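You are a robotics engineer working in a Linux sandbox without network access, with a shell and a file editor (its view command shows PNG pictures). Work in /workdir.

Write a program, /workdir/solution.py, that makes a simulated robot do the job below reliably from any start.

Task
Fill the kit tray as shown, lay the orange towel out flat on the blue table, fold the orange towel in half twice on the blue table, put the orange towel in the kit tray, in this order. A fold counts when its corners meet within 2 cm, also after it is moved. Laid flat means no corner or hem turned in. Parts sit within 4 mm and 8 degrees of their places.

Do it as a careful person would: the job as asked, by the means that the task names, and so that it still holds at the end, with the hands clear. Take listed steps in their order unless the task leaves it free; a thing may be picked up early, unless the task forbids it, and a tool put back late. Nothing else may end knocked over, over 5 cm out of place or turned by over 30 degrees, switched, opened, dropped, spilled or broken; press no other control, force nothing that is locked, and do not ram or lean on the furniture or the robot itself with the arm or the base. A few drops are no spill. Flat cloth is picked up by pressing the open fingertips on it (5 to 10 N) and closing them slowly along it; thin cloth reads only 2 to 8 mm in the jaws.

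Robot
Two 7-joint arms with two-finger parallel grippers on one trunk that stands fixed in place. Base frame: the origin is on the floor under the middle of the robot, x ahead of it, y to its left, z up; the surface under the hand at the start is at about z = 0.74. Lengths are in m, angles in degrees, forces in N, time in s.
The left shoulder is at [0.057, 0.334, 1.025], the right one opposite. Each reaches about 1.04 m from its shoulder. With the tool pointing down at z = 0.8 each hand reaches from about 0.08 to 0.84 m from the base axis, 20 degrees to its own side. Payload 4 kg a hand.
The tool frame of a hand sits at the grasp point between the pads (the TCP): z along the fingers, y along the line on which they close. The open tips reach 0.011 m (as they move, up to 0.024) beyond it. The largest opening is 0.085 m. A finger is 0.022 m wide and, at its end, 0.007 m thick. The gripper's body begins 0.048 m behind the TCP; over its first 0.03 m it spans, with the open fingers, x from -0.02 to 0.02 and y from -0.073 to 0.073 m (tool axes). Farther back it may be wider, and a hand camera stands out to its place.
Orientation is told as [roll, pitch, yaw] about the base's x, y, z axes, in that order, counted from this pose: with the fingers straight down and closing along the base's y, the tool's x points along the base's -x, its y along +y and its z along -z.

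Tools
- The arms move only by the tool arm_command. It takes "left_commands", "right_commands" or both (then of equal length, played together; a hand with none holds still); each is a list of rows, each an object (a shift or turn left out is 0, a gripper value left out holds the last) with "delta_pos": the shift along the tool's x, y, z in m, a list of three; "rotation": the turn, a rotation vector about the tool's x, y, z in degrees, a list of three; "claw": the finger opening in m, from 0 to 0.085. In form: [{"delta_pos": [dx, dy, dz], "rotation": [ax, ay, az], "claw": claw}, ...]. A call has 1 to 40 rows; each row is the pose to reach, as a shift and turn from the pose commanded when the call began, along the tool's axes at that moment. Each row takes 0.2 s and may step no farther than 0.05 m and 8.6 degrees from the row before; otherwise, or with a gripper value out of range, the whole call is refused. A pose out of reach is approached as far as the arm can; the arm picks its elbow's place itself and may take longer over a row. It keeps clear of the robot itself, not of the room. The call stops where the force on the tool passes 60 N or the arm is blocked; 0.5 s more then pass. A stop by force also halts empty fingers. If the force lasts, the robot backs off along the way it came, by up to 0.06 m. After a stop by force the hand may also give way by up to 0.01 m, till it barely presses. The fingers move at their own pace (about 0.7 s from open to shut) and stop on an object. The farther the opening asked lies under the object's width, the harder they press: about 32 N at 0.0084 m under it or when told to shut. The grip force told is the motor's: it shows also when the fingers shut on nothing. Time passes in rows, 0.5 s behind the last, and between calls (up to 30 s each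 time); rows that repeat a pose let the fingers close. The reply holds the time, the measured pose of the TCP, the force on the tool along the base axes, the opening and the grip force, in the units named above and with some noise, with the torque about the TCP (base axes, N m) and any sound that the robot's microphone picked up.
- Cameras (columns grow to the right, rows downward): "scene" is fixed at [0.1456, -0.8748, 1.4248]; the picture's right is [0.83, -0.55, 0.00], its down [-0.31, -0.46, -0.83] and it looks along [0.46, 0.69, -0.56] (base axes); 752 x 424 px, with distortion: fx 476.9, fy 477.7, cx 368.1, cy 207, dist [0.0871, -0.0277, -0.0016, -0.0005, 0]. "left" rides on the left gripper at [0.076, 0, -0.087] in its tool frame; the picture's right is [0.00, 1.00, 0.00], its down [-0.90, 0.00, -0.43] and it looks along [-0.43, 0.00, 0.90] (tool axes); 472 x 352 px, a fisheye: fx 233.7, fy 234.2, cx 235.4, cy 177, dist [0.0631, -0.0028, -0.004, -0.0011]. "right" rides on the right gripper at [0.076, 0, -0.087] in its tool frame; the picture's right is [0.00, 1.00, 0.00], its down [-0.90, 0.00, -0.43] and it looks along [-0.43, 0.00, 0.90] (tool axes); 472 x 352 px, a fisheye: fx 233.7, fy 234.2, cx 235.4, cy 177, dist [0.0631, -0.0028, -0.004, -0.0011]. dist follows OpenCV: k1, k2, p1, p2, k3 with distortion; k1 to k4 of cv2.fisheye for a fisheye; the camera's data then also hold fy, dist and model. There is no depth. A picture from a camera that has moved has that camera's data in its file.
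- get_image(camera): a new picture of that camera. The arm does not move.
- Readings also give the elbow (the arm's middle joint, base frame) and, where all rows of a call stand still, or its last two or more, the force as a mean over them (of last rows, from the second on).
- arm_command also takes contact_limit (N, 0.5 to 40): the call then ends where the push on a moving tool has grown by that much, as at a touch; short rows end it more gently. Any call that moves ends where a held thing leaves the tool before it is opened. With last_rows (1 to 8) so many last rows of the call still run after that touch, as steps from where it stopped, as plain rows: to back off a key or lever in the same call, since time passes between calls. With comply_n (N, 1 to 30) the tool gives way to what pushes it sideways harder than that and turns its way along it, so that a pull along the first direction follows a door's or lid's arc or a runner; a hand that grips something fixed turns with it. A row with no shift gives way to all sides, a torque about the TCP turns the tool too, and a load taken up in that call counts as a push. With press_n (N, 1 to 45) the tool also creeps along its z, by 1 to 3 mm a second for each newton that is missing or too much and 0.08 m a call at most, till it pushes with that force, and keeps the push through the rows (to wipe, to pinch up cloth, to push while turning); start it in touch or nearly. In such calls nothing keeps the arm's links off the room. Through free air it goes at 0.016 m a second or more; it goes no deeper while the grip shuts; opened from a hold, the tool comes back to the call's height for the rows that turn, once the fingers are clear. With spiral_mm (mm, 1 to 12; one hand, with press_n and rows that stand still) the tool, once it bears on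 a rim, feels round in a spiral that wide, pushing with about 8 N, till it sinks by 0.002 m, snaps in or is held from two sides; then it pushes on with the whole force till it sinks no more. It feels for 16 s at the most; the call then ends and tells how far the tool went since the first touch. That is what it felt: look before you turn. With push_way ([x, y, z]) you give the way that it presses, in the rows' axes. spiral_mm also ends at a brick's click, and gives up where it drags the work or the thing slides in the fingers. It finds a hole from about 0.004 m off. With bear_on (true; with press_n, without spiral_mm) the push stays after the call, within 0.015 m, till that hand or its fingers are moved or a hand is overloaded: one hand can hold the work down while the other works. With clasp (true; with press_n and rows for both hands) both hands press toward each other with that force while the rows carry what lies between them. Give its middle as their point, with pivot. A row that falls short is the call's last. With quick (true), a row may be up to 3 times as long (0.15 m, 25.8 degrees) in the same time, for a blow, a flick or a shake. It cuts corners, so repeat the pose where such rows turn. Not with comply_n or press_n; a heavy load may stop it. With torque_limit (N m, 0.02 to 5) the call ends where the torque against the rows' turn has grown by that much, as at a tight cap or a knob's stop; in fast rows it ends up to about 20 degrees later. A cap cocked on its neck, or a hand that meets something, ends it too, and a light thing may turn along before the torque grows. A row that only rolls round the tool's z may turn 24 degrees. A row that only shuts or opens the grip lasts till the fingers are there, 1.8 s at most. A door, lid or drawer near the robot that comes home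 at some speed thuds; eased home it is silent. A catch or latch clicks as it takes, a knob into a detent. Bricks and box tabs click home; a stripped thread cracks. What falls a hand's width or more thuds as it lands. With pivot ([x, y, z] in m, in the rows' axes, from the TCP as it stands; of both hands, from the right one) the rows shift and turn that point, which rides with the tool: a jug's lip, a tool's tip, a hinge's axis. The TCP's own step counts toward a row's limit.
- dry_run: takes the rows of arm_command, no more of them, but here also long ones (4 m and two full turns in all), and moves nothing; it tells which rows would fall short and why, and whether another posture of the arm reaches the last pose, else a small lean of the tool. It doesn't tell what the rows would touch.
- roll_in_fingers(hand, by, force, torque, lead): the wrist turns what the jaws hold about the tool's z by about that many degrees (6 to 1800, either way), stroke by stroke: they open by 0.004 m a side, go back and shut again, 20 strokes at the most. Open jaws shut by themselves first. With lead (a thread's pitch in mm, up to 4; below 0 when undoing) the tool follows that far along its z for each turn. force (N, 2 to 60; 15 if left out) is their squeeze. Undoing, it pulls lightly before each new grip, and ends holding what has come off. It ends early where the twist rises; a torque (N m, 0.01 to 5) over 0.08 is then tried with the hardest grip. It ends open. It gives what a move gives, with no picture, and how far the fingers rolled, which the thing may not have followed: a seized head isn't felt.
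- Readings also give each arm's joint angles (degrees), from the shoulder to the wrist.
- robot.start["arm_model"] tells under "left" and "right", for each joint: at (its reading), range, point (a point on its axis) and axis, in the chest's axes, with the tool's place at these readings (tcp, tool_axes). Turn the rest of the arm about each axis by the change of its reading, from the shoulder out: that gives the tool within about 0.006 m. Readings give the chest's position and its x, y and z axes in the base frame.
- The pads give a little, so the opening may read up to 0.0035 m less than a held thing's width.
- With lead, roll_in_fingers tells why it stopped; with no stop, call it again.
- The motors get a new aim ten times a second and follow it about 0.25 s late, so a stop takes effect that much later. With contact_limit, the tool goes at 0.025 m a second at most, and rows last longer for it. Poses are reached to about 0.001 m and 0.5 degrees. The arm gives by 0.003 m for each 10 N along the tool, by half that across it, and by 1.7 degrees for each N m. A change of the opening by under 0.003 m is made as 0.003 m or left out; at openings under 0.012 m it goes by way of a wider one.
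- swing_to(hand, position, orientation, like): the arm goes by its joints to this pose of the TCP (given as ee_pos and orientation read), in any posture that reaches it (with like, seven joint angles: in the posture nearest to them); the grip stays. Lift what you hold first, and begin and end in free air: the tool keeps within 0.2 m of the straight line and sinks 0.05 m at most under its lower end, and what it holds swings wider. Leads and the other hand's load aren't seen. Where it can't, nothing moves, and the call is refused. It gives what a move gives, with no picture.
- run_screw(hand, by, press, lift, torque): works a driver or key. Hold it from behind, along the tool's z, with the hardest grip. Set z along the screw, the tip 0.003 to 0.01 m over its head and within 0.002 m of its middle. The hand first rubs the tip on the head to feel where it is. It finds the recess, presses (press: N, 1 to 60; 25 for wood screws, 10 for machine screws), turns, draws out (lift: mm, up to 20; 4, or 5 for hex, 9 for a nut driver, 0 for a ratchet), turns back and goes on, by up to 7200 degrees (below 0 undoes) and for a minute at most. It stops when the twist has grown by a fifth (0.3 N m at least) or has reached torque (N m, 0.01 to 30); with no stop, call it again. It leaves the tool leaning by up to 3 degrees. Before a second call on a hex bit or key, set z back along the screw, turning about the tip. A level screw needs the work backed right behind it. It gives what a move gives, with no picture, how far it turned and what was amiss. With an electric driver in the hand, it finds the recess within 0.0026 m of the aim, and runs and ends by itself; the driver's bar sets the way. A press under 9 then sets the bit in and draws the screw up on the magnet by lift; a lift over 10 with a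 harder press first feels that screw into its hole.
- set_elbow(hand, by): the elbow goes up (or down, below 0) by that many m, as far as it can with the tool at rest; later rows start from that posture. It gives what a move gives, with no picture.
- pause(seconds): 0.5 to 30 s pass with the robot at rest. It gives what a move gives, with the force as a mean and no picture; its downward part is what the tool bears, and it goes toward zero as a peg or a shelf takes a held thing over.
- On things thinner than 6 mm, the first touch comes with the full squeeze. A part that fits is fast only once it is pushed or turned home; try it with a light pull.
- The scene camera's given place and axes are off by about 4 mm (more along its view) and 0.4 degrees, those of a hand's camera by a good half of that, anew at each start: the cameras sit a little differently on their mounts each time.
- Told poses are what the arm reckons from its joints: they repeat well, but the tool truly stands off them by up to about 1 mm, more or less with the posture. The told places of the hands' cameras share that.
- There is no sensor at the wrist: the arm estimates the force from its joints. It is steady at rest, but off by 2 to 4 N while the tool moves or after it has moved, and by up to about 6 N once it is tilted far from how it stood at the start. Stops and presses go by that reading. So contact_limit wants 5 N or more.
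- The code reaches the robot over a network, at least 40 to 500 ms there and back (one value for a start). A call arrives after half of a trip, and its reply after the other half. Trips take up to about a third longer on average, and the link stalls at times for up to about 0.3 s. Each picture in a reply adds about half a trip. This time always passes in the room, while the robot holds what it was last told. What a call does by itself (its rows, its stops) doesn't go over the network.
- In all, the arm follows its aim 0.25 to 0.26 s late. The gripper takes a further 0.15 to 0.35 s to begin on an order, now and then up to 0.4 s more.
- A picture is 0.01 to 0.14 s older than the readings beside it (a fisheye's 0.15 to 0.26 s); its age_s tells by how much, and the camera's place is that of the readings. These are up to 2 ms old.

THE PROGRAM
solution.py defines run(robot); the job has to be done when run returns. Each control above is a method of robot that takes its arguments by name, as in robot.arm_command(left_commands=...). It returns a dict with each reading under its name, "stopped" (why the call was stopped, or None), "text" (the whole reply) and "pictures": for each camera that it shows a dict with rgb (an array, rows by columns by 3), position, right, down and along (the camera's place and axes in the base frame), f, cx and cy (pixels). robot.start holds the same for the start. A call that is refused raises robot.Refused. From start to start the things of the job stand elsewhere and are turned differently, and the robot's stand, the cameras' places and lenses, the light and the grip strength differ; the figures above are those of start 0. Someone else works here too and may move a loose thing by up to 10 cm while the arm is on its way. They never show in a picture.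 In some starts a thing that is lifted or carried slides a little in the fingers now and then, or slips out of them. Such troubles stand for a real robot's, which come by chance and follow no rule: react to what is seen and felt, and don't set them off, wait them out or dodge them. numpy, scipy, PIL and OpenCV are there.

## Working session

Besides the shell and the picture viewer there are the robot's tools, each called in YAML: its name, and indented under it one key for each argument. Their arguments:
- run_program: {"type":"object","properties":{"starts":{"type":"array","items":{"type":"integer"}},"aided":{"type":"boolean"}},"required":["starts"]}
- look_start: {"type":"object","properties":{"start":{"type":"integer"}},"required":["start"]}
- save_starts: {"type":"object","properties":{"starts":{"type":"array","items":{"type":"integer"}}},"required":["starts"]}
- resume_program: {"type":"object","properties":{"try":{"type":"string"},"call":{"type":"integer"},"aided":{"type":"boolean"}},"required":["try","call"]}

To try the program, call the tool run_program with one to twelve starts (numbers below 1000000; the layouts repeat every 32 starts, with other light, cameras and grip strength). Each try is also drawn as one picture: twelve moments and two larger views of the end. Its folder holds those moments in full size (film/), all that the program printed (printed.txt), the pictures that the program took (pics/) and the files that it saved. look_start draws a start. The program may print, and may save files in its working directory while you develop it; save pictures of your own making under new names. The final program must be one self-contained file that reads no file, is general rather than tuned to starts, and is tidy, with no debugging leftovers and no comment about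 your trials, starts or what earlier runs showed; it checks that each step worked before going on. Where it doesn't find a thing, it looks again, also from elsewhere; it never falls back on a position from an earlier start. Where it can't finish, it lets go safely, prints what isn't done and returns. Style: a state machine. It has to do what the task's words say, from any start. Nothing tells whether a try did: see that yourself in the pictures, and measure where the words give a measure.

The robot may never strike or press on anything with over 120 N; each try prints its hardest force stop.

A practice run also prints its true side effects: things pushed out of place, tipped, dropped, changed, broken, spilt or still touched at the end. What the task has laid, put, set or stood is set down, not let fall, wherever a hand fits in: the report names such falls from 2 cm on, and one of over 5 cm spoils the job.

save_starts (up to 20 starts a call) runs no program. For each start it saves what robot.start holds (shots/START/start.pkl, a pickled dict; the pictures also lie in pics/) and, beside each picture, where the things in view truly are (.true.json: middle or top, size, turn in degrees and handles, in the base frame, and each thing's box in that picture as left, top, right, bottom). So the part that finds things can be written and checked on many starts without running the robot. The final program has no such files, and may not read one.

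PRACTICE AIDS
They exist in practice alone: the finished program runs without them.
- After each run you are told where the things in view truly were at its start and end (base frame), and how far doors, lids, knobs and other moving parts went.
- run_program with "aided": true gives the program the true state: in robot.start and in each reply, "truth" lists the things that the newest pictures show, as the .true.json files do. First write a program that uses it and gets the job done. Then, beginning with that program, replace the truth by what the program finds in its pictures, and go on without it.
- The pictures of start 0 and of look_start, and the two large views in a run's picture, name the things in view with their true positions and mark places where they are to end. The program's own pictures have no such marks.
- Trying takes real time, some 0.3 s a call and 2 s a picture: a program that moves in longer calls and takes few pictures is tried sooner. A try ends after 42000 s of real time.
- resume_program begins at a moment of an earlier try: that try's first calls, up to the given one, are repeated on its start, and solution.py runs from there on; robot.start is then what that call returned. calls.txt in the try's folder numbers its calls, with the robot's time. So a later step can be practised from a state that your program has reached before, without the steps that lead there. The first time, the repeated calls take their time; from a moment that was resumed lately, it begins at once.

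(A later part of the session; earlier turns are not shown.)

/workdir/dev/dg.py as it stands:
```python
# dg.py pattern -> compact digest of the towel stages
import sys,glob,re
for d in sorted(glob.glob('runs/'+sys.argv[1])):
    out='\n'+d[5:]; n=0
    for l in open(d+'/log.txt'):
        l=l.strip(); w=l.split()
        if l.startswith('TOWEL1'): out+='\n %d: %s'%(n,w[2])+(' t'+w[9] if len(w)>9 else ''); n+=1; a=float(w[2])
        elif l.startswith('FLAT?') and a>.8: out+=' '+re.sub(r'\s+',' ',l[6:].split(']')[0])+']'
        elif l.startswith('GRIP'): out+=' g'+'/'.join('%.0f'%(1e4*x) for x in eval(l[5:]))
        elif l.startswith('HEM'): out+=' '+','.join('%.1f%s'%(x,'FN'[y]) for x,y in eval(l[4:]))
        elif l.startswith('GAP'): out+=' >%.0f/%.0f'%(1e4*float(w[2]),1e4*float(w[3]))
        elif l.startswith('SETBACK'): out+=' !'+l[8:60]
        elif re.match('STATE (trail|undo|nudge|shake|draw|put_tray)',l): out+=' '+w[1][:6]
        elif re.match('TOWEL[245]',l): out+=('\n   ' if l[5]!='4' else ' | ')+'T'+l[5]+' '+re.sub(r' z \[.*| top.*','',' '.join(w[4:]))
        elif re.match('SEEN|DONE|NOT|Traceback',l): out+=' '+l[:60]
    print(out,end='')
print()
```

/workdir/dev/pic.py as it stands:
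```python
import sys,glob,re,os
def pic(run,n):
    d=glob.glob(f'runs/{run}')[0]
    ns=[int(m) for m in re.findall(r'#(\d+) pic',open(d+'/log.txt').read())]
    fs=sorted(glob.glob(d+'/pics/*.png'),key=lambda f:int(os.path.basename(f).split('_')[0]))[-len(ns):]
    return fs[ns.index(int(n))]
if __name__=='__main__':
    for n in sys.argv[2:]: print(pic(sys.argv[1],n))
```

run_program:
  starts: [642,674,706,738,141,142,143,144,145,146,147,148]
  aided: true

```text
start 642: the program ran to its end; ended at 911 s after 382 calls; force stops 0; side effects: none; picture: runs/062_start642/film.png
truly, at the start (base frame, m): gloss bottle middle [0.215, 0.9, 0.798], turned 161.0 degrees; rain repellent bottle middle [0.469, 0.489, 0.783], turned -78.0 degrees; scent vial middle [0.322, 0.701, 0.773], turned 36.0 degrees; wax pot middle [0.195, 0.57, 0.764], turned -96.0 degrees; applicator block middle [0.245, 0.761, 0.766], turned 176.0 degrees; orange towel middle [0.495, 0.636, 0.76], its own corners [[0.462, 0.721, 0.743], [0.599, 0.671, 0.746], [0.599, 0.555, 0.743], [0.325, 0.64, 0.743]], 34% lying open; blue table top [0.674, 0.59, 0.74], turned -45.0 degrees; kit tray top [0.771, 0.212, 0.744], turned -45.0 degrees
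truly, at the end (base frame, m): gloss bottle middle [0.81, 0.393, 0.806], turned 86.0 degrees; rain repellent bottle middle [0.845, 0.359, 0.791], turned -137.0 degrees; scent vial middle [0.874, 0.331, 0.781], turned -53.0 degrees; wax pot middle [0.911, 0.295, 0.772], turned -96.0 degrees; applicator block middle [0.95, 0.255, 0.774], turned 136.0 degrees; orange towel middle [0.754, 0.224, 0.757], its own corners [[0.861, 0.215, 0.764], [0.856, 0.22, 0.747], [0.867, 0.209, 0.747], [0.868, 0.208, 0.752]], 26% lying open; blue table top [0.674, 0.59, 0.74], turned -45.0 degrees; kit tray top [0.77, 0.213, 0.744], turned -44.0 degrees
Setback in pick_towel_up: the fingers missed a layer of the towel
Setback in pick_towel_up: the fingers missed a layer of the towel
Done: the tray is filled, and the towel lies folded in it.

start 674: the program ran to its end; ended at 1343 s after 595 calls; force stops 0; side effects: none; picture: runs/062_start674/film.png
truly, at the start (base frame, m): gloss bottle middle [0.215, 0.9, 0.798], turned 161.0 degrees; rain repellent bottle middle [0.469, 0.489, 0.783], turned -78.0 degrees; scent vial middle [0.322, 0.701, 0.773], turned 36.0 degrees; wax pot middle [0.195, 0.57, 0.764], turned -96.0 degrees; applicator block middle [0.245, 0.761, 0.766], turned 176.0 degrees; orange towel middle [0.495, 0.636, 0.76], its own corners [[0.462, 0.721, 0.743], [0.599, 0.671, 0.746], [0.599, 0.555, 0.743], [0.325, 0.64, 0.743]], 34% lying open; blue table top [0.674, 0.59, 0.74], turned -45.0 degrees; kit tray top [0.771, 0.212, 0.744], turned -45.0 degrees
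truly, at the end (base frame, m): gloss bottle middle [0.811, 0.394, 0.806], turned 82.0 degrees; rain repellent bottle middle [0.846, 0.36, 0.791], turned -141.0 degrees; scent vial middle [0.875, 0.33, 0.781], turned -54.0 degrees; wax pot middle [0.911, 0.294, 0.772], turned 151.0 degrees; applicator block middle [0.951, 0.255, 0.774], turned 135.0 degrees; orange towel middle [0.421, 0.626, 0.752], its own corners [[0.342, 0.696, 0.75], [0.526, 0.633, 0.743], [0.529, 0.525, 0.743], [0.368, 0.626, 0.743]], 43% lying open; blue table top [0.674, 0.59, 0.74], turned -45.0 degrees; kit tray top [0.77, 0.214, 0.744], turned -45.0 degrees
Setback in carry_part: a move ended early (stopped in row 10 (left hand): the held thing left the tool; the commanded pose is now the measured one)
Setback in pick_towel_up: a move ended early (stopped in row 3 (left hand): the held thing left the tool; the commanded pose is now the measured one)

start 706: the program ran to its end; ended at 978 s after 406 calls; force stops 0; side effects: none; picture: runs/062_start706/film.png
truly, at the start (base frame, m): gloss bottle middle [0.215, 0.9, 0.798], turned 161.0 degrees; rain repellent bottle middle [0.469, 0.489, 0.783], turned -78.0 degrees; scent vial middle [0.322, 0.7, 0.773], turned 36.0 degrees; wax pot middle [0.195, 0.57, 0.764], turned -96.0 degrees; applicator block middle [0.245, 0.761, 0.766], turned 176.0 degrees; orange towel middle [0.495, 0.636, 0.76], its own corners [[0.462, 0.721, 0.743], [0.599, 0.671, 0.746], [0.599, 0.555, 0.743], [0.325, 0.639, 0.743]], 34% lying open; blue table top [0.675, 0.59, 0.74], turned -45.0 degrees; kit tray top [0.771, 0.212, 0.744], turned -45.0 degrees
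truly, at the end (base frame, m): gloss bottle middle [0.808, 0.391, 0.806], turned 88.0 degrees; rain repellent bottle middle [0.843, 0.358, 0.791], turned -135.0 degrees; scent vial middle [0.872, 0.329, 0.781], turned -55.0 degrees; wax pot middle [0.909, 0.292, 0.772], turned -94.0 degrees; applicator block middle [0.949, 0.252, 0.774], turned 136.0 degrees; orange towel middle [0.75, 0.22, 0.757], its own corners [[0.853, 0.214, 0.768], [0.855, 0.206, 0.747], [0.861, 0.202, 0.75], [0.862, 0.207, 0.756]], 25% lying open; blue table top [0.675, 0.59, 0.74], turned -45.0 degrees; kit tray top [0.769, 0.21, 0.744], turned -44.0 degrees
Done: the tray is filled, and the towel lies folded in it.

start 738: the program ran to its end; ended at 1533 s after 552 calls; force stops 0; side effects: none; picture: runs/062_start738/film.png
truly, at the start (base frame, m): gloss bottle middle [0.215, 0.9, 0.798], turned 161.0 degrees; rain repellent bottle middle [0.469, 0.489, 0.783], turned -78.0 degrees; scent vial middle [0.322, 0.7, 0.773], turned 36.0 degrees; wax pot middle [0.195, 0.57, 0.764], turned -96.0 degrees; applicator block middle [0.245, 0.761, 0.766], turned 176.0 degrees; orange towel middle [0.495, 0.636, 0.76], its own corners [[0.462, 0.721, 0.743], [0.599, 0.671, 0.746], [0.599, 0.555, 0.743], [0.325, 0.639, 0.743]], 34% lying open; blue table top [0.675, 0.59, 0.74], turned -45.0 degrees; kit tray top [0.771, 0.212, 0.744], turned -45.0 degrees
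truly, at the end (base frame, m): gloss bottle middle [0.809, 0.393, 0.806], turned 87.0 degrees; rain repellent bottle middle [0.843, 0.359, 0.791], turned -152.0 degrees; scent vial middle [0.873, 0.33, 0.781], turned -53.0 degrees; wax pot middle [0.91, 0.295, 0.772], turned -95.0 degrees; applicator block middle [0.95, 0.255, 0.774], turned 136.0 degrees; orange towel middle [0.472, 0.551, 0.752], its own corners [[0.302, 0.725, 0.743], [0.476, 0.484, 0.744], [0.634, 0.388, 0.747], [0.522, 0.613, 0.743]], 41% lying open; blue table top [0.675, 0.59, 0.74], turned -45.0 degrees; kit tray top [0.77, 0.212, 0.744], turned -44.0 degrees

start 141: the program ran to its end; ended at 875 s after 406 calls; force stops 0; side effects: none; picture: runs/062_start141/film.png
truly, at the start (base frame, m): gloss bottle middle [0.512, 0.421, 0.798], turned -148.0 degrees; rain repellent bottle middle [0.579, 0.376, 0.783], turned -33.0 degrees; scent vial middle [0.576, 0.486, 0.773], turned -163.0 degrees; wax pot middle [0.519, 0.203, 0.764], turned 9.0 degrees; applicator block middle [0.66, 0.535, 0.766], turned 7.0 degrees; orange towel middle [0.747, 0.222, 0.761], its own corners [[0.809, 0.298, 0.745], [0.834, 0.156, 0.743], [0.751, 0.086, 0.758], [0.658, 0.362, 0.743]], 35% lying open; blue table top [0.844, -0.01, 0.74], turned -90.0 degrees; kit tray top [0.645, -0.345, 0.744], turned -90.0 degrees
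truly, at the end (base frame, m): gloss bottle middle [0.81, -0.247, 0.806], turned 152.0 degrees; rain repellent bottle middle [0.811, -0.295, 0.791], turned -36.0 degrees; scent vial middle [0.81, -0.337, 0.781], turned 43.0 degrees; wax pot middle [0.812, -0.388, 0.772], turned 10.0 degrees; applicator block middle [0.812, -0.444, 0.774], turned -90.0 degrees; orange towel middle [0.642, -0.33, 0.758], its own corners [[0.729, -0.392, 0.762], [0.712, -0.397, 0.747], [0.721, -0.404, 0.749], [0.728, -0.402, 0.755]], 25% lying open; blue table top [0.844, -0.01, 0.74], turned -90.0 degrees; kit tray top [0.653, -0.345, 0.744], turned -90.0 degrees; wheel nut middle [0.59, -0.95, 0.755], turned -90.0 degrees
Setback in carry_part: a move ended early (stopped in row 13 (right hand): the held thing left the tool; the commanded pose is now the measured one)
Setback in pick_part: the scent vial has moved
Done: the tray is filled, and the towel lies folded in it.

start 142: the program ran to its end; ended at 677 s after 308 calls; force stops 0; side effects: none; picture: runs/062_start142/film.png
truly, at the start (base frame, m): gloss bottle middle [0.485, -0.045, 0.798], turned -96.0 degrees; rain repellent bottle middle [0.72, 0.401, 0.783], turned 45.0 degrees; scent vial middle [0.511, 0.31, 0.773], turned 19.0 degrees; wax pot middle [0.674, 0.282, 0.764], turned 23.0 degrees; applicator block middle [0.603, 0.214, 0.766], turned -167.0 degrees; orange towel middle [0.634, 0.036, 0.76], its own corners [[0.698, 0.1, 0.745], [0.712, -0.045, 0.744], [0.601, -0.1, 0.757], [0.564, 0.162, 0.743]], 35% lying open; blue table top [0.744, -0.11, 0.74], turned -90.0 degrees; kit tray top [0.545, -0.445, 0.744], turned -90.0 degrees; folded t-shirt middle [0.615, 0.878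, 0.769], turned -89.0 degrees; kit tray middle [0.58, -0.445, 0.756], turned -90.0 degrees; folded t-shirt middle [0.611, 0.868, 0.749], turned -91.0 degrees
truly, at the end (base frame, m): gloss bottle middle [0.702, -0.347, 0.806], turned -126.0 degrees; rain repellent bottle middle [0.703, -0.396, 0.791], turned -118.0 degrees; scent vial middle [0.703, -0.436, 0.781], turned 50.0 degrees; wax pot middle [0.702, -0.487, 0.772], turned -113.0 degrees; applicator block middle [0.702, -0.544, 0.774], turned 90.0 degrees; orange towel middle [0.546, -0.44, 0.756], its own corners [[0.632, -0.498, 0.766], [0.63, -0.504, 0.747], [0.633, -0.51, 0.75], [0.636, -0.513, 0.755]], 26% lying open; blue table top [0.744, -0.11, 0.74], turned -90.0 degrees; kit tray top [0.545, -0.445, 0.744], turned -90.0 degrees; folded t-shirt middle [0.615, 0.878, 0.769], turned -89.0 degrees; wheel nut middle [0.49, -1.05, 0.755], turned -90.0 degrees; wheel nut middle [0.585, -1.04, 0.755], turned -90.0 degrees
Done: the tray is filled, and the towel lies folded in it.

start 143: the program ran to its end; ended at 764 s after 357 calls; force stops 0; side effects: none; picture: runs/062_start143/film.png
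truly, at the start (base frame, m): gloss bottle middle [0.513, 0.045, 0.798], turned 87.0 degrees; rain repellent bottle middle [0.501, 0.458, 0.783], turned -32.0 degrees; scent vial middle [0.589, 0.422, 0.773], turned -170.0 degrees; wax pot middle [0.491, 0.214, 0.764], turned 89.0 degrees; applicator block middle [0.698, 0.484, 0.766], turned -35.0 degrees; orange towel middle [0.671, 0.072, 0.76], its own corners [[0.719, 0.143, 0.744], [0.756, 0.001, 0.744], [0.656, -0.064, 0.743], [0.579, 0.229, 0.743]], 36% lying open; blue table top [0.794, -0.06, 0.74], turned -90.0 degrees; kit tray top [0.595, -0.395, 0.744], turned -90.0 degrees; kit tray middle [0.63, -0.395, 0.756], turned -90.0 degrees
truly, at the end (base frame, m): gloss bottle middle [0.752, -0.297, 0.806], turned 42.0 degrees; rain repellent bottle middle [0.752, -0.345, 0.791], turned -64.0 degrees; scent vial middle [0.753, -0.386, 0.781], turned -178.0 degrees; wax pot middle [0.752, -0.437, 0.772], turned -13.0 degrees; applicator block middle [0.752, -0.495, 0.774], turned 90.0 degrees; orange towel middle [0.597, -0.388, 0.756], its own corners [[0.677, -0.459, 0.767], [0.681, -0.452, 0.747], [0.681, -0.461, 0.748], [0.678, -0.465, 0.752]], 27% lying open; blue table top [0.794, -0.06, 0.74], turned -90.0 degrees; kit tray top [0.595, -0.394, 0.744], turned -90.0 degrees; wheel nut middle [0.54, -1.0, 0.755], turned -90.0 degrees; folded t-shirt middle [0.665, 0.928, 0.769], turned -89.0 degrees; folded t-shirt middle [0.661, 0.918, 0.749], turned -91.0 degrees; wheel nut middle [0.635, -0.99, 0.755], turned -90.0 degrees
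Setback in insert_part: the applicator block does not go into its pocket
Done: the tray is filled, and the towel lies folded in it.

start 144: the program ran to its end; ended at 772 s after 345 calls; force stops 0; side effects: none; picture: runs/062_start144/film.png
truly, at the start (base frame, m): gloss bottle middle [0.517, 0.497, 0.798], turned -119.0 degrees; rain repellent bottle middle [0.601, 0.395, 0.783], turned -161.0 degrees; scent vial middle [0.721, 0.452, 0.773], turned -92.0 degrees; wax pot middle [0.7, 0.385, 0.764], turned -12.0 degrees; applicator block middle [0.495, 0.307, 0.766], turned 150.0 degrees; orange towel middle [0.719, 0.194, 0.76], its own corners [[0.757, 0.282, 0.744], [0.819, 0.148, 0.746], [0.757, 0.075, 0.743], [0.593, 0.315, 0.743]], 35% lying open; blue table top [0.794, -0.01, 0.74], turned -90.0 degrees; kit tray top [0.595, -0.345, 0.744], turned -90.0 degrees
truly, at the end (base frame, m): gloss bottle middle [0.76, -0.249, 0.806], turned -180.0 degrees; rain repellent bottle middle [0.759, -0.295, 0.791], turned -170.0 degrees; scent vial middle [0.758, -0.336, 0.781], turned -116.0 degrees; wax pot middle [0.757, -0.389, 0.772], turned -140.0 degrees; applicator block middle [0.755, -0.445, 0.774], turned 89.0 degrees; orange towel middle [0.596, -0.329, 0.756], its own corners [[0.677, -0.403, 0.762], [0.67, -0.391, 0.747], [0.678, -0.406, 0.747], [0.678, -0.412, 0.75]], 26% lying open; blue table top [0.794, -0.01, 0.74], turned -90.0 degrees; kit tray top [0.601, -0.342, 0.744], turned -91.0 degrees; wheel nut middle [0.54, -0.95, 0.755], turned -90.0 degrees; wheel nut middle [0.635, -0.94, 0.755], turned -90.0 degrees; folded t-shirt middle [0.665, 0.978, 0.769], turned -89.0 degrees; folded t-shirt middle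 [0.661, 0.968, 0.749], turned -91.0 degrees
Done: the tray is filled, and the towel lies folded in it.

start 145: the program ran to its end; ended at 793 s after 296 calls; force stops 0; side effects: none; picture: runs/062_start145/film.png
truly, at the start (base frame, m): gloss bottle middle [0.651, 0.308, 0.798], turned -83.0 degrees; rain repellent bottle middle [0.529, 0.196, 0.783], turned 178.0 degrees; scent vial middle [0.717, 0.123, 0.773], turned -160.0 degrees; wax pot middle [0.503, 0.105, 0.764], turned -97.0 degrees; applicator block middle [0.739, 0.393, 0.766], turned -135.0 degrees; orange towel middle [0.706, -0.001, 0.76], its own corners [[0.722, 0.058, 0.743], [0.811, -0.032, 0.748], [0.75, -0.125, 0.743], [0.57, 0.11, 0.743]], 35% lying open; blue table top [0.794, -0.16, 0.74], turned -90.0 degrees; kit tray top [0.595, -0.495, 0.744], turned -90.0 degrees
truly, at the end (base frame, m): gloss bottle middle [0.754, -0.4, 0.806], turned -125.0 degrees; rain repellent bottle middle [0.754, -0.446, 0.791], turned -170.0 degrees; scent vial middle [0.754, -0.488, 0.781], turned -129.0 degrees; wax pot middle [0.755, -0.54, 0.772], turned 158.0 degrees; applicator block middle [0.754, -0.596, 0.774], turned 90.0 degrees; orange towel middle [0.595, -0.491, 0.756], its own corners [[0.671, -0.559, 0.769], [0.674, -0.565, 0.747], [0.676, -0.57, 0.751], [0.678, -0.572, 0.756]], 26% lying open; blue table top [0.794, -0.16, 0.74], turned -90.0 degrees; kit tray top [0.597, -0.496, 0.744], turned -90.0 degrees; folded t-shirt middle [0.665, 0.828, 0.769], turned -89.0 degrees; folded t-shirt middle [0.661, 0.818, 0.749], turned -91.0 degrees
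Done: the tray is filled, and the towel lies folded in it.

start 146: the program ran to its end; ended at 773 s after 302 calls; force stops 0; side effects: none; picture: runs/062_start146/film.png
truly, at the start (base frame, m): gloss bottle middle [0.488, 0.161, 0.798], turned 3.0 degrees; rain repellent bottle middle [0.457, 0.005, 0.783], turned 8.0 degrees; scent vial middle [0.707, 0.235, 0.773], turned 18.0 degrees; wax pot middle [0.713, 0.159, 0.764], turned 24.0 degrees; applicator block middle [0.434, 0.297, 0.766], turned 177.0 degrees; orange towel middle [0.607, -0.036, 0.76], its own corners [[0.657, 0.05, 0.745], [0.707, -0.083, 0.745], [0.635, -0.171, 0.758], [0.482, 0.088, 0.743]], 36% lying open; blue table top [0.744, -0.21, 0.74], turned -90.0 degrees; kit tray top [0.545, -0.545, 0.744], turned -90.0 degrees; kit tray middle [0.58, -0.545, 0.756], turned -90.0 degrees
truly, at the end (base frame, m): gloss bottle middle [0.704, -0.447, 0.806], turned -51.0 degrees; rain repellent bottle middle [0.703, -0.495, 0.791], turned -126.0 degrees; scent vial middle [0.704, -0.535, 0.781], turned 49.0 degrees; wax pot middle [0.704, -0.587, 0.772], turned -100.0 degrees; applicator block middle [0.704, -0.644, 0.774], turned 90.0 degrees; orange towel middle [0.542, -0.531, 0.756], its own corners [[0.627, -0.601, 0.764], [0.622, -0.592, 0.747], [0.625, -0.605, 0.747], [0.628, -0.603, 0.754]], 26% lying open; blue table top [0.744, -0.21, 0.74], turned -90.0 degrees; kit tray top [0.546, -0.544, 0.744], turned -90.0 degrees; folded t-shirt middle [0.615, 0.778, 0.769], turned -89.0 degrees; folded t-shirt middle [0.611, 0.768, 0.749], turned -91.0 degrees
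Setback in carry_part: a move ended early (stopped in row 8 (left hand): the held thing left the tool; the commanded pose is now the measured one)
Done: the tray is filled, and the towel lies folded in it.

start 147: the program ran to its end; ended at 732 s after 332 calls; force stops 0; side effects: none; picture: runs/062_start147/film.png
truly, at the start (base frame, m): gloss bottle middle [0.495, 0.375, 0.798], turned 127.0 degrees; rain repellent bottle middle [0.503, 0.475, 0.783], turned 171.0 degrees; scent vial middle [0.714, 0.417, 0.773], turned -12.0 degrees; wax pot middle [0.62, 0.416, 0.764], turned -41.0 degrees; applicator block middle [0.485, 0.053, 0.766], turned -54.0 degrees; orange towel middle [0.625, 0.18, 0.76], its own corners [[0.665, 0.256, 0.743], [0.72, 0.123, 0.746], [0.622, 0.044, 0.743], [0.524, 0.33, 0.743]], 36% lying open; blue table top [0.744, -0.01, 0.74], turned -90.0 degrees; kit tray top [0.545, -0.345, 0.744], turned -90.0 degrees
truly, at the end (base frame, m): gloss bottle middle [0.703, -0.247, 0.806], turned 66.0 degrees; rain repellent bottle middle [0.702, -0.294, 0.791], turned 158.0 degrees; scent vial middle [0.703, -0.337, 0.781], turned -174.0 degrees; wax pot middle [0.702, -0.387, 0.772], turned 177.0 degrees; applicator block middle [0.703, -0.444, 0.774], turned 90.0 degrees; orange towel middle [0.547, -0.33, 0.756], its own corners [[0.611, -0.419, 0.763], [0.615, -0.407, 0.747], [0.617, -0.419, 0.747], [0.617, -0.421, 0.76]], 26% lying open; blue table top [0.744, -0.01, 0.74], turned -90.0 degrees; kit tray top [0.545, -0.345, 0.744], turned -90.0 degrees; wheel nut middle [0.49, -0.95, 0.755], turned -90.0 degrees; wheel nut middle [0.585, -0.94, 0.755], turned -90.0 degrees; folded t-shirt middle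 [0.615, 0.978, 0.769], turned -89.0 degrees; folded t-shirt middle [0.611, 0.968, 0.749], turned -91.0 degrees
Done: the tray is filled, and the towel lies folded in it.

start 148: the program ran to its end; ended at 749 s after 356 calls; force stops 0; side effects: none; picture: runs/062_start148/film.png
truly, at the start (base frame, m): gloss bottle middle [0.525, 0.296, 0.798], turned 134.0 degrees; rain repellent bottle middle [0.483, 0.167, 0.783], turned -44.0 degrees; scent vial middle [0.743, 0.309, 0.773], turned 57.0 degrees; wax pot middle [0.52, 0.467, 0.764], turned 48.0 degrees; applicator block middle [0.644, 0.341, 0.766], turned 132.0 degrees; orange towel middle [0.712, 0.057, 0.759], its own corners [[0.752, 0.111, 0.743], [0.792, -0.021, 0.744], [0.706, -0.078, 0.754], [0.628, 0.207, 0.743]], 35% lying open; blue table top [0.794, -0.11, 0.74], turned -90.0 degrees; kit tray top [0.595, -0.445, 0.744], turned -90.0 degrees
truly, at the end (base frame, m): gloss bottle middle [0.751, -0.348, 0.806], turned 73.0 degrees; rain repellent bottle middle [0.752, -0.395, 0.791], turned -14.0 degrees; scent vial middle [0.752, -0.436, 0.781], turned 50.0 degrees; wax pot middle [0.752, -0.488, 0.772], turned -94.0 degrees; applicator block middle [0.752, -0.544, 0.774], turned -90.0 degrees; orange towel middle [0.592, -0.436, 0.756], its own corners [[0.677, -0.504, 0.766], [0.67, -0.5, 0.747], [0.675, -0.51, 0.747], [0.677, -0.513, 0.752]], 27% lying open; blue table top [0.794, -0.11, 0.74], turned -90.0 degrees; kit tray top [0.595, -0.445, 0.744], turned -90.0 degrees; folded t-shirt middle [0.665, 0.878, 0.769], turned -89.0 degrees; folded t-shirt middle [0.661, 0.868, 0.749], turned -91.0 degrees; wheel nut middle [0.54, -1.05, 0.755], turned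 -90.0 degrees
Setback in insert_part: the gloss bottle does not go into its pocket
Done: the tray is filled, and the towel lies folded in it.
```

```bash
cd /workdir && python3 dev/dg.py "062_*"
```

```text
062_start141 !V0 !a move ended early (stopped in row 13 (right hand):  !the scent vial has moved
 0: 0.34 t80 3.7N,9.5F,10.9F g45/29 >45/26
 1: 0.97 t9 [344 332 338 342] g45/32
   T2 359 175 L (-1 -17) R (-0 -3) g93 | T4 182 178 (-1 -13) (-1 -12) (-0 -9) MAX 13 g115
   T5 187 187 (-2 -10) (-9 -11) (-17 -3) MAX 18
062_start142 !V0
 0: 0.34 t77 5.2N,9.8F g47/32 >47/29
 1: 0.98 t11 [339 338 341 340] g43/32
   T2 358 176 L (2 -13) R (-1 -4) g122 | T4 178 174 (1 -15) (2 -15) (2 -12) MAX 15 g137
   T5 183 178 (2 -15) (-0 -12) (-3 -6) MAX 16
062_start143 !V0 !the applicator block does not go into its pocket
 0: 0.35 t75 4.1N,10.0F,10.1F g57/27 >57/23
 1: 0.96 t12 [342 332 339 344] g53/27
   T2 360 177 L (1 -20) R (-2 -2) g76 | T4 181 177 (2 -11) (4 -9) (6 -6) MAX 11 g115
   T5 188 184 (1 -6) (4 -2) (4 7) MAX 13
062_start144 !V0
 0: 0.35 t76 5.9N g43/41 >43/35
 1: 0.98 t9 [343 331 338 344] g41/41
   T2 360 178 L (3 -17) R (-2 -3) g89 | T4 185 175 (2 -13) (3 -10) (4 -6) MAX 13 g124
   T5 191 182 (1 -9) (1 -3) (-6 12) MAX 22
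062_start145 !V0
 0: 0.34 t75 5.8N g40/25 >40/21
 1: 0.97 t14 [340 332 342 344] g40/29
   T2 361 178 L (6 -14) R (-0 -1) g104 | T4 182 175 (6 -15) (4 -14) (3 -14) MAX 16 g120
   T5 189 180 (7 -13) (5 -11) (3 -6) MAX 15
062_start146 !V0 !a move ended early (stopped in row 8 (left hand): th
 0: 0.34 t80 4.4N,10.4F g60/24 >60/24
 1: 0.95 t12 [341 330 339 342] g40/28
   T2 359 176 L (3 -17) R (-2 -3) g116 | T4 176 178 (4 -8) (1 -13) (4 -11) MAX 13 g116
   T5 187 182 (1 -2) (-2 -4) (-4 9) MAX 13
062_start147 !V0
 0: 0.35 t75 3.5N,9.0F,9.4F g72/32 g72 >40/28
 1: 0.97 t12 [341 331 342 344] g72/32
   T2 358 177 L (6 -16) R (-3 -2) g96 | T4 177 180 (5 -3) (1 -7) (4 -5) MAX 7 g128
   T5 186 182 (6 -1) (6 1) (3 12) MAX 14
062_start148 !V0 !the gloss bottle does not go into its pocket
 0: 0.33 t73 3.5N,8.7F,9.4F g44/29 >44/25
 1: 0.96 t12 [339 331 339 342] g44/29
   T2 357 174 L (-1 -15) R (-2 -2) g112 | T4 178 175 (1 -12) (-0 -11) (2 -9) MAX 12 g127
   T5 187 182 (-1 -9) (-2 -6) (-7 5) MAX 15
062_start642 !V0 draw_t put_tr put_tr
 0: 0.33 t75 5.7F,6.8N,8.8N
 1: 0.37 t52 1.4N,7.4N,8.2N
 2: 0.38 t51 1.3N,7.1N,7.4N g63 g0 !the fingers missed a layer of the towel
 3: 0.39 t51 1.4N,7.0N,7.1F
 4: 0.40 t48 1.3N,6.9N,7.5N g48/67 g0 !the fingers missed a layer of the towel
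 5: 0.41 t53 1.8N,7.6F,7.9N g41/33 >41/33
 6: 0.97 t10 [337 333 337 338] g41/67
   T2 356 175 L (4 -13) R (-5 1) g89 | T4 180 175 (1 -14) (-0 -11) (2 -9) MAX 14 | T4 178 174 (2 -14) (-1 -13) (1 -10) MAX 14 g118
   T5 190 182 (1 -10) (1 -8) (-1 7) MAX 17
062_start674 !V0 draw_t !a move ended early (stopped in row 10 (left hand): t put_tr put_tr
 0: 0.33 t75 5.7F,6.8N
 1: 0.38 t51 0.8N,7.2N
 2: 0.39 t50 0.9N,6.9N,7.5N g28 trail_
 3: 0.41 t36 5.6N,10.2F
 4: 0.40 t37 6.2N,8.7N
 5: 0.41 t37 6.2N g31 trail_
 6: 0.45 t35 5.1N
 7: 0.45 t36 5.3N
 8: 0.44 t38 5.6N g31 trail_
 9: 0.43 t34  g47 trail_
 10: 0.38 t33  g31 trail_
 11: 0.35 t37  g77 g87 trail_
 12: 0.38 t38 4.6F,5.1N,5.8N
 13: 0.38 t38 2.1N,6.7N,7.2N
 14: 0.38 t37 2.2N,6.8N,7.4N g81/81 !a move ended early (stopped in row 3 (left hand): th
 15: 0.38 t48 2.2N,6.7N,7.5F
 16: 0.38 t44 2.3N,6.5N,8.6N
 17: 0.39 t43 2.2N,6.7N,8.2N g43 trail_
 18: 0.64 t31 5.2F,6.4N,7.6N
 19: 0.59 t31 2.7N,7.9N,8.8N
 20: 0.59 t30 2.3N,8.0N,8.4N g40 trail_
 21: 0.72 t30 6.6F,7.2F,7.3N
 22: 0.66 t29 4.3N,7.1N,7.2N
 23: 0.68 t28 4.2N,7.0N,7.3N g43 trail_
 24: 0.76 t26 5.8F,5.8F,7.0N
 25: 0.70 t34 3.1N,6.5N,8.0N
 26: 0.63 t37 3.6N,8.7N g68 g56 trail_
062_start706 !V0 draw_t put_tr put_tr
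 0: 0.34 t75 5.6F,6.9N,8.8N
 1: 0.39 t51 1.1N,7.1N
 2: 0.40 t50 1.0N,6.9N,7.2N g31 trail_
 3: 0.41 t40  g31 trail_
 4: 0.39 t44 7.5N,11.0F g77/43 g84 >48/43
 5: 0.73 t28 5.0F,5.7N,6.7N
 6: 0.67 t38 4.9N,6.8N,6.9N g43/43 >43/41
 7: 0.98 t9 [339 337 341 342] g43/31
   T2 358 175 L (0 -12) R (-1 0) g96 | T4 182 178 (-3 -15) (-1 -13) (-1 -11) MAX 16 | T4 181 177 (-0 -16) (-4 -14) (-4 -12) MAX 16 g120
   T5 188 183 (3 -11) (-0 -14) (-3 -8) MAX 14
062_start738 !V0 draw_t put_tr put_tr
 0: 0.34 t75 5.8F,7.0N
 1: 0.38 t51 1.3N,7.3N
 2: 0.41 t50 1.1N,7.7N g31 trail_
 3: 0.38 t45 9.6F
 4: 0.38 t45 8.8N
 5: 0.39 t45 7.9N g48/54 >48/41
 6: 0.44 t43 5.7F,9.4F,10.1F
 7: 0.43 t53 3.1N,6.6N,7.2N
 8: 0.47 t38 3.4N,5.6N,6.7N g27/31 >27/27
 9: 0.38 t38  g54 trail_
 10: 0.43 t29 4.8N,4.9N,7.2N
 11: 0.42 t30 5.2N,6.9N,7.5N g71/31 g71 >48/27
 12: 0.56 t34 7.1F,7.3N,8.0N
 13: 0.56 t42 3.8N g48/51 >44/48
 14: 0.88 t34 [288 483 314 348] 3.2N,5.9N,6.0F g44/48 >44/48
 15: 0.57 t35 8.2F,9.8F,10.3F
 16: 0.54 t36 5.7N,6.5N,7.0N g85/48 g82 >44/44
 17: 0.88 t34 [314 273 338 330]  g31 trail_
 18: 0.51 t39 3.5N,5.0F,7.0N
 19: 0.50 t39 3.9N,6.2N
 20: 0.50 t36 4.8N,8.7N g31 trail_
 21: 0.46 t35 3.2N,7.6N,8.1F
 22: 0.45 t35 4.7N,8.1N,8.9N
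 23: 0.46 t38 4.7N,8.1N,8.9N g31 trail_
```

```bash
cd /workdir && ls runs/056_start129 && for s in 141 144 147 142 145; do echo == $s; sed -n '/STATE stow_towel/,/STATE check_stowed/p' runs/062_start$s/log.txt | cut -c1-170 | tail -8; grep -E '^TOWEL[45]' runs/062_start$s/log.txt; done
```

```text
calls.txt
film
film.png
pics
printed.txt
solution.py
== 141
   #392 841.3 r [0.6968, -0.0512, 0.7617] [-7.9, 5.9, -135.2] F [0.1, 1.0, 0.3] w 0.0826 0.4 q [20, 68, 4, 44, -15, 67, 32] {'contact_limit': 12} 
   #393 842.7 r [0.6977, -0.0514, 0.7582] [-7.6, 6.0, -135.3] F [-0.8, -1.6, 11.5] w 0.0845 5.2 q [21, 68, 4, 44, -14, 67, 32] {'press_n': 12} 
   #394 848.0 r [0.6712, -0.0239, 0.7738] [-7.5, 6.3, -135.0] F [2.7, -1.6, 12.3] w 0.0115 25.7 q [24, 64, 4, 50, -14, 64, 29] {'press_n': 12} 
GRIP [0.0115]
   #395 854.6 r [0.6807, -0.3658, 0.7848] [-0.5, -0.5, -116.5] F [-0.4, 1.6, 0.7] w 0.0112 23.9 q [-2, 57, 4, 63, -3, 60, 69]  
   #396 859.8 r [0.7125, -0.382, 0.7846] [-0.5, -0.2, -116.7] F [-0.8, 1.1, -1.4] w 0.0819 0.1 q [-3, 62, 4, 53, -3, 66, 70]  
   #397 861.7 r [0.7124, -0.3818, 0.9099] [-0.5, -0.2, -116.6] F [-0.4, 1.0, -1.5] w 0.0819 0.1 q [-4, 55, 3, 43, -3, 82, 69]  
STATE check_stowed
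TOWEL4 area 0.25 size 182 178 (-1 -13) (-1 -12) (-0 -9) MAX 13 z [20 14  8  3]
TOWEL5 area 0.26 size 187 187 (-2 -10) (-9 -11) (-17 -3) MAX 18 z [22 15  9  7]
== 144
   #331 737.6 r [0.6151, -0.0683, 0.7617] [-8.3, 0.0, -138.6] F [-2.4, -2.5, -0.3] w 0.0824 0.5 q [7, 65, -35, 62, 27, 63, 4] {'contact_limit': 12} 
   #332 739.0 r [0.6161, -0.0687, 0.7565] [-8.0, 0.1, -138.8] F [-5.3, -6.5, 11.6] w 0.0848 6.6 q [7, 65, -35, 62, 27, 63, 4] {'press_n': 12} 
   #333 744.4 r [0.5934, -0.0387, 0.7726] [-7.9, 0.7, -138.6] F [0.5, -2.2, 11.4] w 0.0124 24.4 q [9, 62, -35, 66, 26, 61, 0] {'press_n': 12} 
GRIP [0.0124]
   #334 751.1 r [0.6248, -0.3643, 0.7866] [-0.2, -0.7, -118.0] F [-2.0, -1.4, 0.5] w 0.0116 22.6 q [-21, 56, -36, 78, 36, 58, 41]  
   #335 756.1 r [0.6554, -0.3799, 0.7856] [-0.6, -0.6, -117.9] F [-1.1, -2.1, -1.7] w 0.0821 0.2 q [-21, 60, -36, 69, 35, 63, 45]  
   #336 758.1 r [0.6548, -0.3801, 0.9111] [-0.5, -0.6, -117.9] F [-1.5, -1.7, -2.1] w 0.0824 0.0 q [-22, 52, -40, 61, 31, 78, 48]  
STATE check_stowed
TOWEL4 area 0.25 size 185 175 (2 -13) (3 -10) (4 -6) MAX 13 z [20 13  8  3]
TOWEL5 area 0.27 size 191 182 (1 -9) (1 -3) (-6 12) MAX 22 z [22 10  7  7]
== 147
   #318 697.6 r [0.6126, -0.0399, 0.7621] [-8.1, 0.1, -131.4] F [0.1, 1.8, 3.0] w 0.0824 0.2 q [11, 66, -33, 58, 24, 65, 11] {'contact_limit': 12} 
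   #319 699.0 r [0.6124, -0.0395, 0.7579] [-8.0, 0.2, -131.4] F [0.0, 1.0, 10.3] w 0.084 3.6 q [11, 66, -32, 58, 24, 65, 11] {'press_n': 12} 
   #320 704.9 r [0.5854, -0.0139, 0.7729] [-8.1, 0.3, -131.8] F [2.5, -0.8, 11.4] w 0.0128 18.7 q [14, 63, -32, 62, 23, 63, 7] {'press_n': 12} 
GRIP [0.0128]
   #321 711.5 r [0.5744, -0.3646, 0.7882] [0.0, -0.7, -116.4] F [-0.1, -0.2, 1.0] w 0.012 17.0 q [-23, 50, -33, 90, 34, 51, 40]  
   #322 716.7 r [0.6053, -0.3808, 0.7877] [-0.1, -0.2, -116.3] F [-1.0, 1.4, 0.1] w 0.082 0.1 q [-23, 53, -34, 82, 33, 54, 44]  
   #323 718.7 r [0.605, -0.3792, 0.9108] [0.0, -0.2, -116.3] F [0.5, 0.1, 0.1] w 0.082 0.1 q [-25, 44, -37, 75, 27, 69, 49]  
STATE check_stowed
TOWEL4 area 0.25 size 177 180 (5 -3) (1 -7) (4 -5) MAX 7 z [24 20  8  3]
TOWEL5 area 0.26 size 186 182 (6 -1) (6 1) (3 12) MAX 14 z [23 20  7  7]
== 142
   #294 643.0 r [0.5988, -0.1344, 0.7627] [-7.7, 0.1, -135.5] F [1.4, 0.6, 0.2] w 0.0824 0.1 q [7, 57, -18, 73, 10, 55, 21] {'contact_limit': 12} 
   #295 644.5 r [0.599, -0.1344, 0.7572] [-7.6, 0.2, -135.6] F [-0.4, -0.9, 10.8] w 0.085 4.6 q [7, 57, -18, 73, 10, 55, 21] {'press_n': 12} 
   #296 649.7 r [0.5739, -0.1069, 0.7734] [-7.7, 0.5, -135.7] F [4.1, -2.4, 10.8] w 0.0137 24.2 q [10, 54, -18, 77, 9, 53, 18] {'press_n': 12} 
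GRIP [0.0137]
   #297 656.5 r [0.5749, -0.4661, 0.7868] [0.0, -0.1, -116.5] F [1.6, 0.2, 0.6] w 0.013 21.0 q [-26, 49, -20, 87, 20, 48, 63]  
   #298 660.9 r [0.605, -0.4819, 0.7859] [-0.3, -0.2, -116.6] F [1.1, 1.3, 0.4] w 0.0821 0.1 q [-26, 52, -20, 78, 20, 53, 65]  
   #299 662.9 r [0.6057, -0.4814, 0.9107] [-0.3, -0.2, -116.6] F [2.7, -0.6, 1.1] w 0.0821 0.0 q [-27, 43, -22, 71, 16, 69, 68]  
STATE check_stowed
TOWEL4 area 0.25 size 178 174 (1 -15) (2 -15) (2 -12) MAX 15 z [21 14  8  3]
TOWEL5 area 0.25 size 183 178 (2 -15) (-0 -12) (-3 -6) MAX 16 z [26 15 10  7]
== 145
   #282 751.9 r [0.6427, -0.1348, 0.7615] [-7.8, 0.2, -134.3] F [-0.9, -0.1, 1.6] w 0.0825 0.5 q [7, 62, -20, 60, 12, 63, 23] {'contact_limit': 12} 
   #283 753.7 r [0.643, -0.1347, 0.7576] [-8.1, 0.2, -134.5] F [-2.6, -3.1, 9.7] w 0.0832 4.6 q [7, 63, -20, 60, 12, 63, 23] {'press_n': 12} 
   #284 759.6 r [0.616, -0.1069, 0.7733] [-8.1, 0.6, -134.4] F [1.5, -2.0, 11.4] w 0.012 40.3 q [9, 59, -20, 66, 11, 60, 20] {'press_n': 12} 
GRIP [0.012]
   #285 767.5 r [0.6254, -0.5214, 0.7894] [-0.1, -0.7, -116.2] F [0.1, -1.0, -0.3] w 0.0112 37.2 q [-28, 56, -20, 70, 20, 58, 69]  
   #286 772.8 r [0.6564, -0.5369, 0.7883] [-0.2, -0.4, -116.3] F [-0.9, 0.0, 0.0] w 0.0828 0.1 q [-28, 60, -20, 60, 20, 64, 71]  
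   #287 775.1 r [0.6567, -0.5356, 0.9098] [-0.2, -0.4, -116.3] F [-1.0, -0.5, -0.4] w 0.0828 0.0 q [-27, 53, -22, 52, 18, 79, 74]  
STATE check_stowed
TOWEL4 area 0.25 size 182 175 (6 -15) (4 -14) (3 -14) MAX 16 z [23 14  9  3]
TOWEL5 area 0.26 size 189 180 (7 -13) (5 -11) (3 -6) MAX 15 z [29 16 11  7]
```

```bash
cd /workdir && cat dev/pk4.py dev/off.py; rm -f view/a.png; python3 dev/pk4.py 5 "062_start14*"
```

```text
# pk4.py tag run... -> small top views of the packet
exec(open('dev/off.py').read())
ims=[]; tag=sys.argv[1]; cell=float(os.environ.get('CELL',.0018))
for run in [os.path.basename(d) for a in sys.argv[2:] for d in sorted(glob.glob('runs/'+a))]:
  for r,n,l in tagged(run,'^TOWEL'+tag):
    v,T=shot(run,n); t=T['orange towel']; f=Frame(at_height(t['centre'],0),0)
    x,y=np.mgrid[.125:-.125:-cell,.125:-.125:-cell]
    im=v.sample(bgr(v),f.point(x,y,.76)).copy()
    cv2.putText(im,run[9:],(2,12),0,.45,(0,0,0)); ims.append(im)
tile(ims,min(int(os.environ.get('COLS',12)),len(ims)))
import sys,glob,json,re,pickle,os
sys.path.insert(0,'dev')
for _f in sorted(glob.glob('src/[a-y]_*.py')): exec(compile(open(_f).read(),_f,'exec'))
import cam; from data import frames
np.set_printoptions(precision=4,suppress=True,linewidth=200)
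def state(f,k):
    h=f[:-4].split('_')[-1]; last=None
    for l in open(os.path.dirname(f)+'/../log.txt'):
        m=re.match(r'\s+#(\d+) [\d.]+ (\w) (\[.*?\]) (\[.*?\]) F .*? w ([-\d.]+)',l)
        if m and int(m[1])<k and m[2]==h[0]: last=m
    y,r,t=Rotation.from_euler('xyz',eval(last[4]),degrees=True).as_euler('ZXY',degrees=True)
    return Pose(np.array(eval(last[3])),wrap(y-180),t,-r),float(last[5])
def view(f,k): return View(cam.load(f),*state(f,k))
PAL=np.uint8([[0,0,0],[255,0,255],[230,190,150],[70,70,70],[255,255,255],[200,0,130],[255,0,0],[0,170,0],[0,255,255],[0,0,255],[0,140,255]])
def bgr(v): return np.clip(v.rgb[:,:,::-1]*255,0,255).astype(np.uint8).copy()
def tile(ims,cols,out='view/a.png'):
    H=max(i.shape[0] for i in ims);W=max(i.shape[1] for i in ims)
    ims=[np.pad(i,((0,H-i.shape[0]),(0,W-i.shape[1]),(0,0))) for i in ims]
    while len(ims)%cols: ims.append(ims[0]*0)
    cv2.imwrite(out,np.vstack([np.hstack(ims[i:i+cols]) for i in range(0,len(ims),cols)]))
from pic import pic
PAL=np.uint8([[0,0,0],[255,0,255],[230,190,150],[50,50,50],[130,130,130],[255,255,255],[255,160,160],[200,0,130],[255,0,0],[0,170,0],[0,255,255],[0,0,255],[0,140,255]])
@lru_cache
def _shots(run): return pickle.load(open(glob.glob(f'runs/{run}')[0]+'/views.pkl','rb'))
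def shot(run,n):
    s=_shots(run)[n]
    return View(cam.load(pic(run,n)),Pose(*s['pose']),s['width']).remounted(s['mount']),s['truth']
def tagged(pattern,tag):
    for d in sorted(glob.glob(f'runs/{pattern}')):
        n=None
        for l in open(d+'/log.txt'):
            if (m:=re.match(r'\s+#(\d+) pic [lr]',l)): n=int(m[1])
            elif re.search(tag,l): yield os.path.basename(d),n,l.strip()
def true_part(k,T):
    t=T[k.name]; return Part(k,np.array(t['centre']),np.eye(3)).moved(0,0,0,t['yaw'])
def draw_part(im,v,part,z=1,col=(0,255,0)):
    for s in (part.kind.body,part.kind.cap):
        cv2.polylines(im,[cv2.convexHull(np.int32(((v.project(part.place(s))+.5)*z-.5)*16))],True,col,1,cv2.LINE_AA,4)
```

```bash
cd /workdir && rm -f view/a.png; COLS=4 CELL=.0009 python3 dev/pk4.py 5 "062_start14?"
```

```text
(no output)
```

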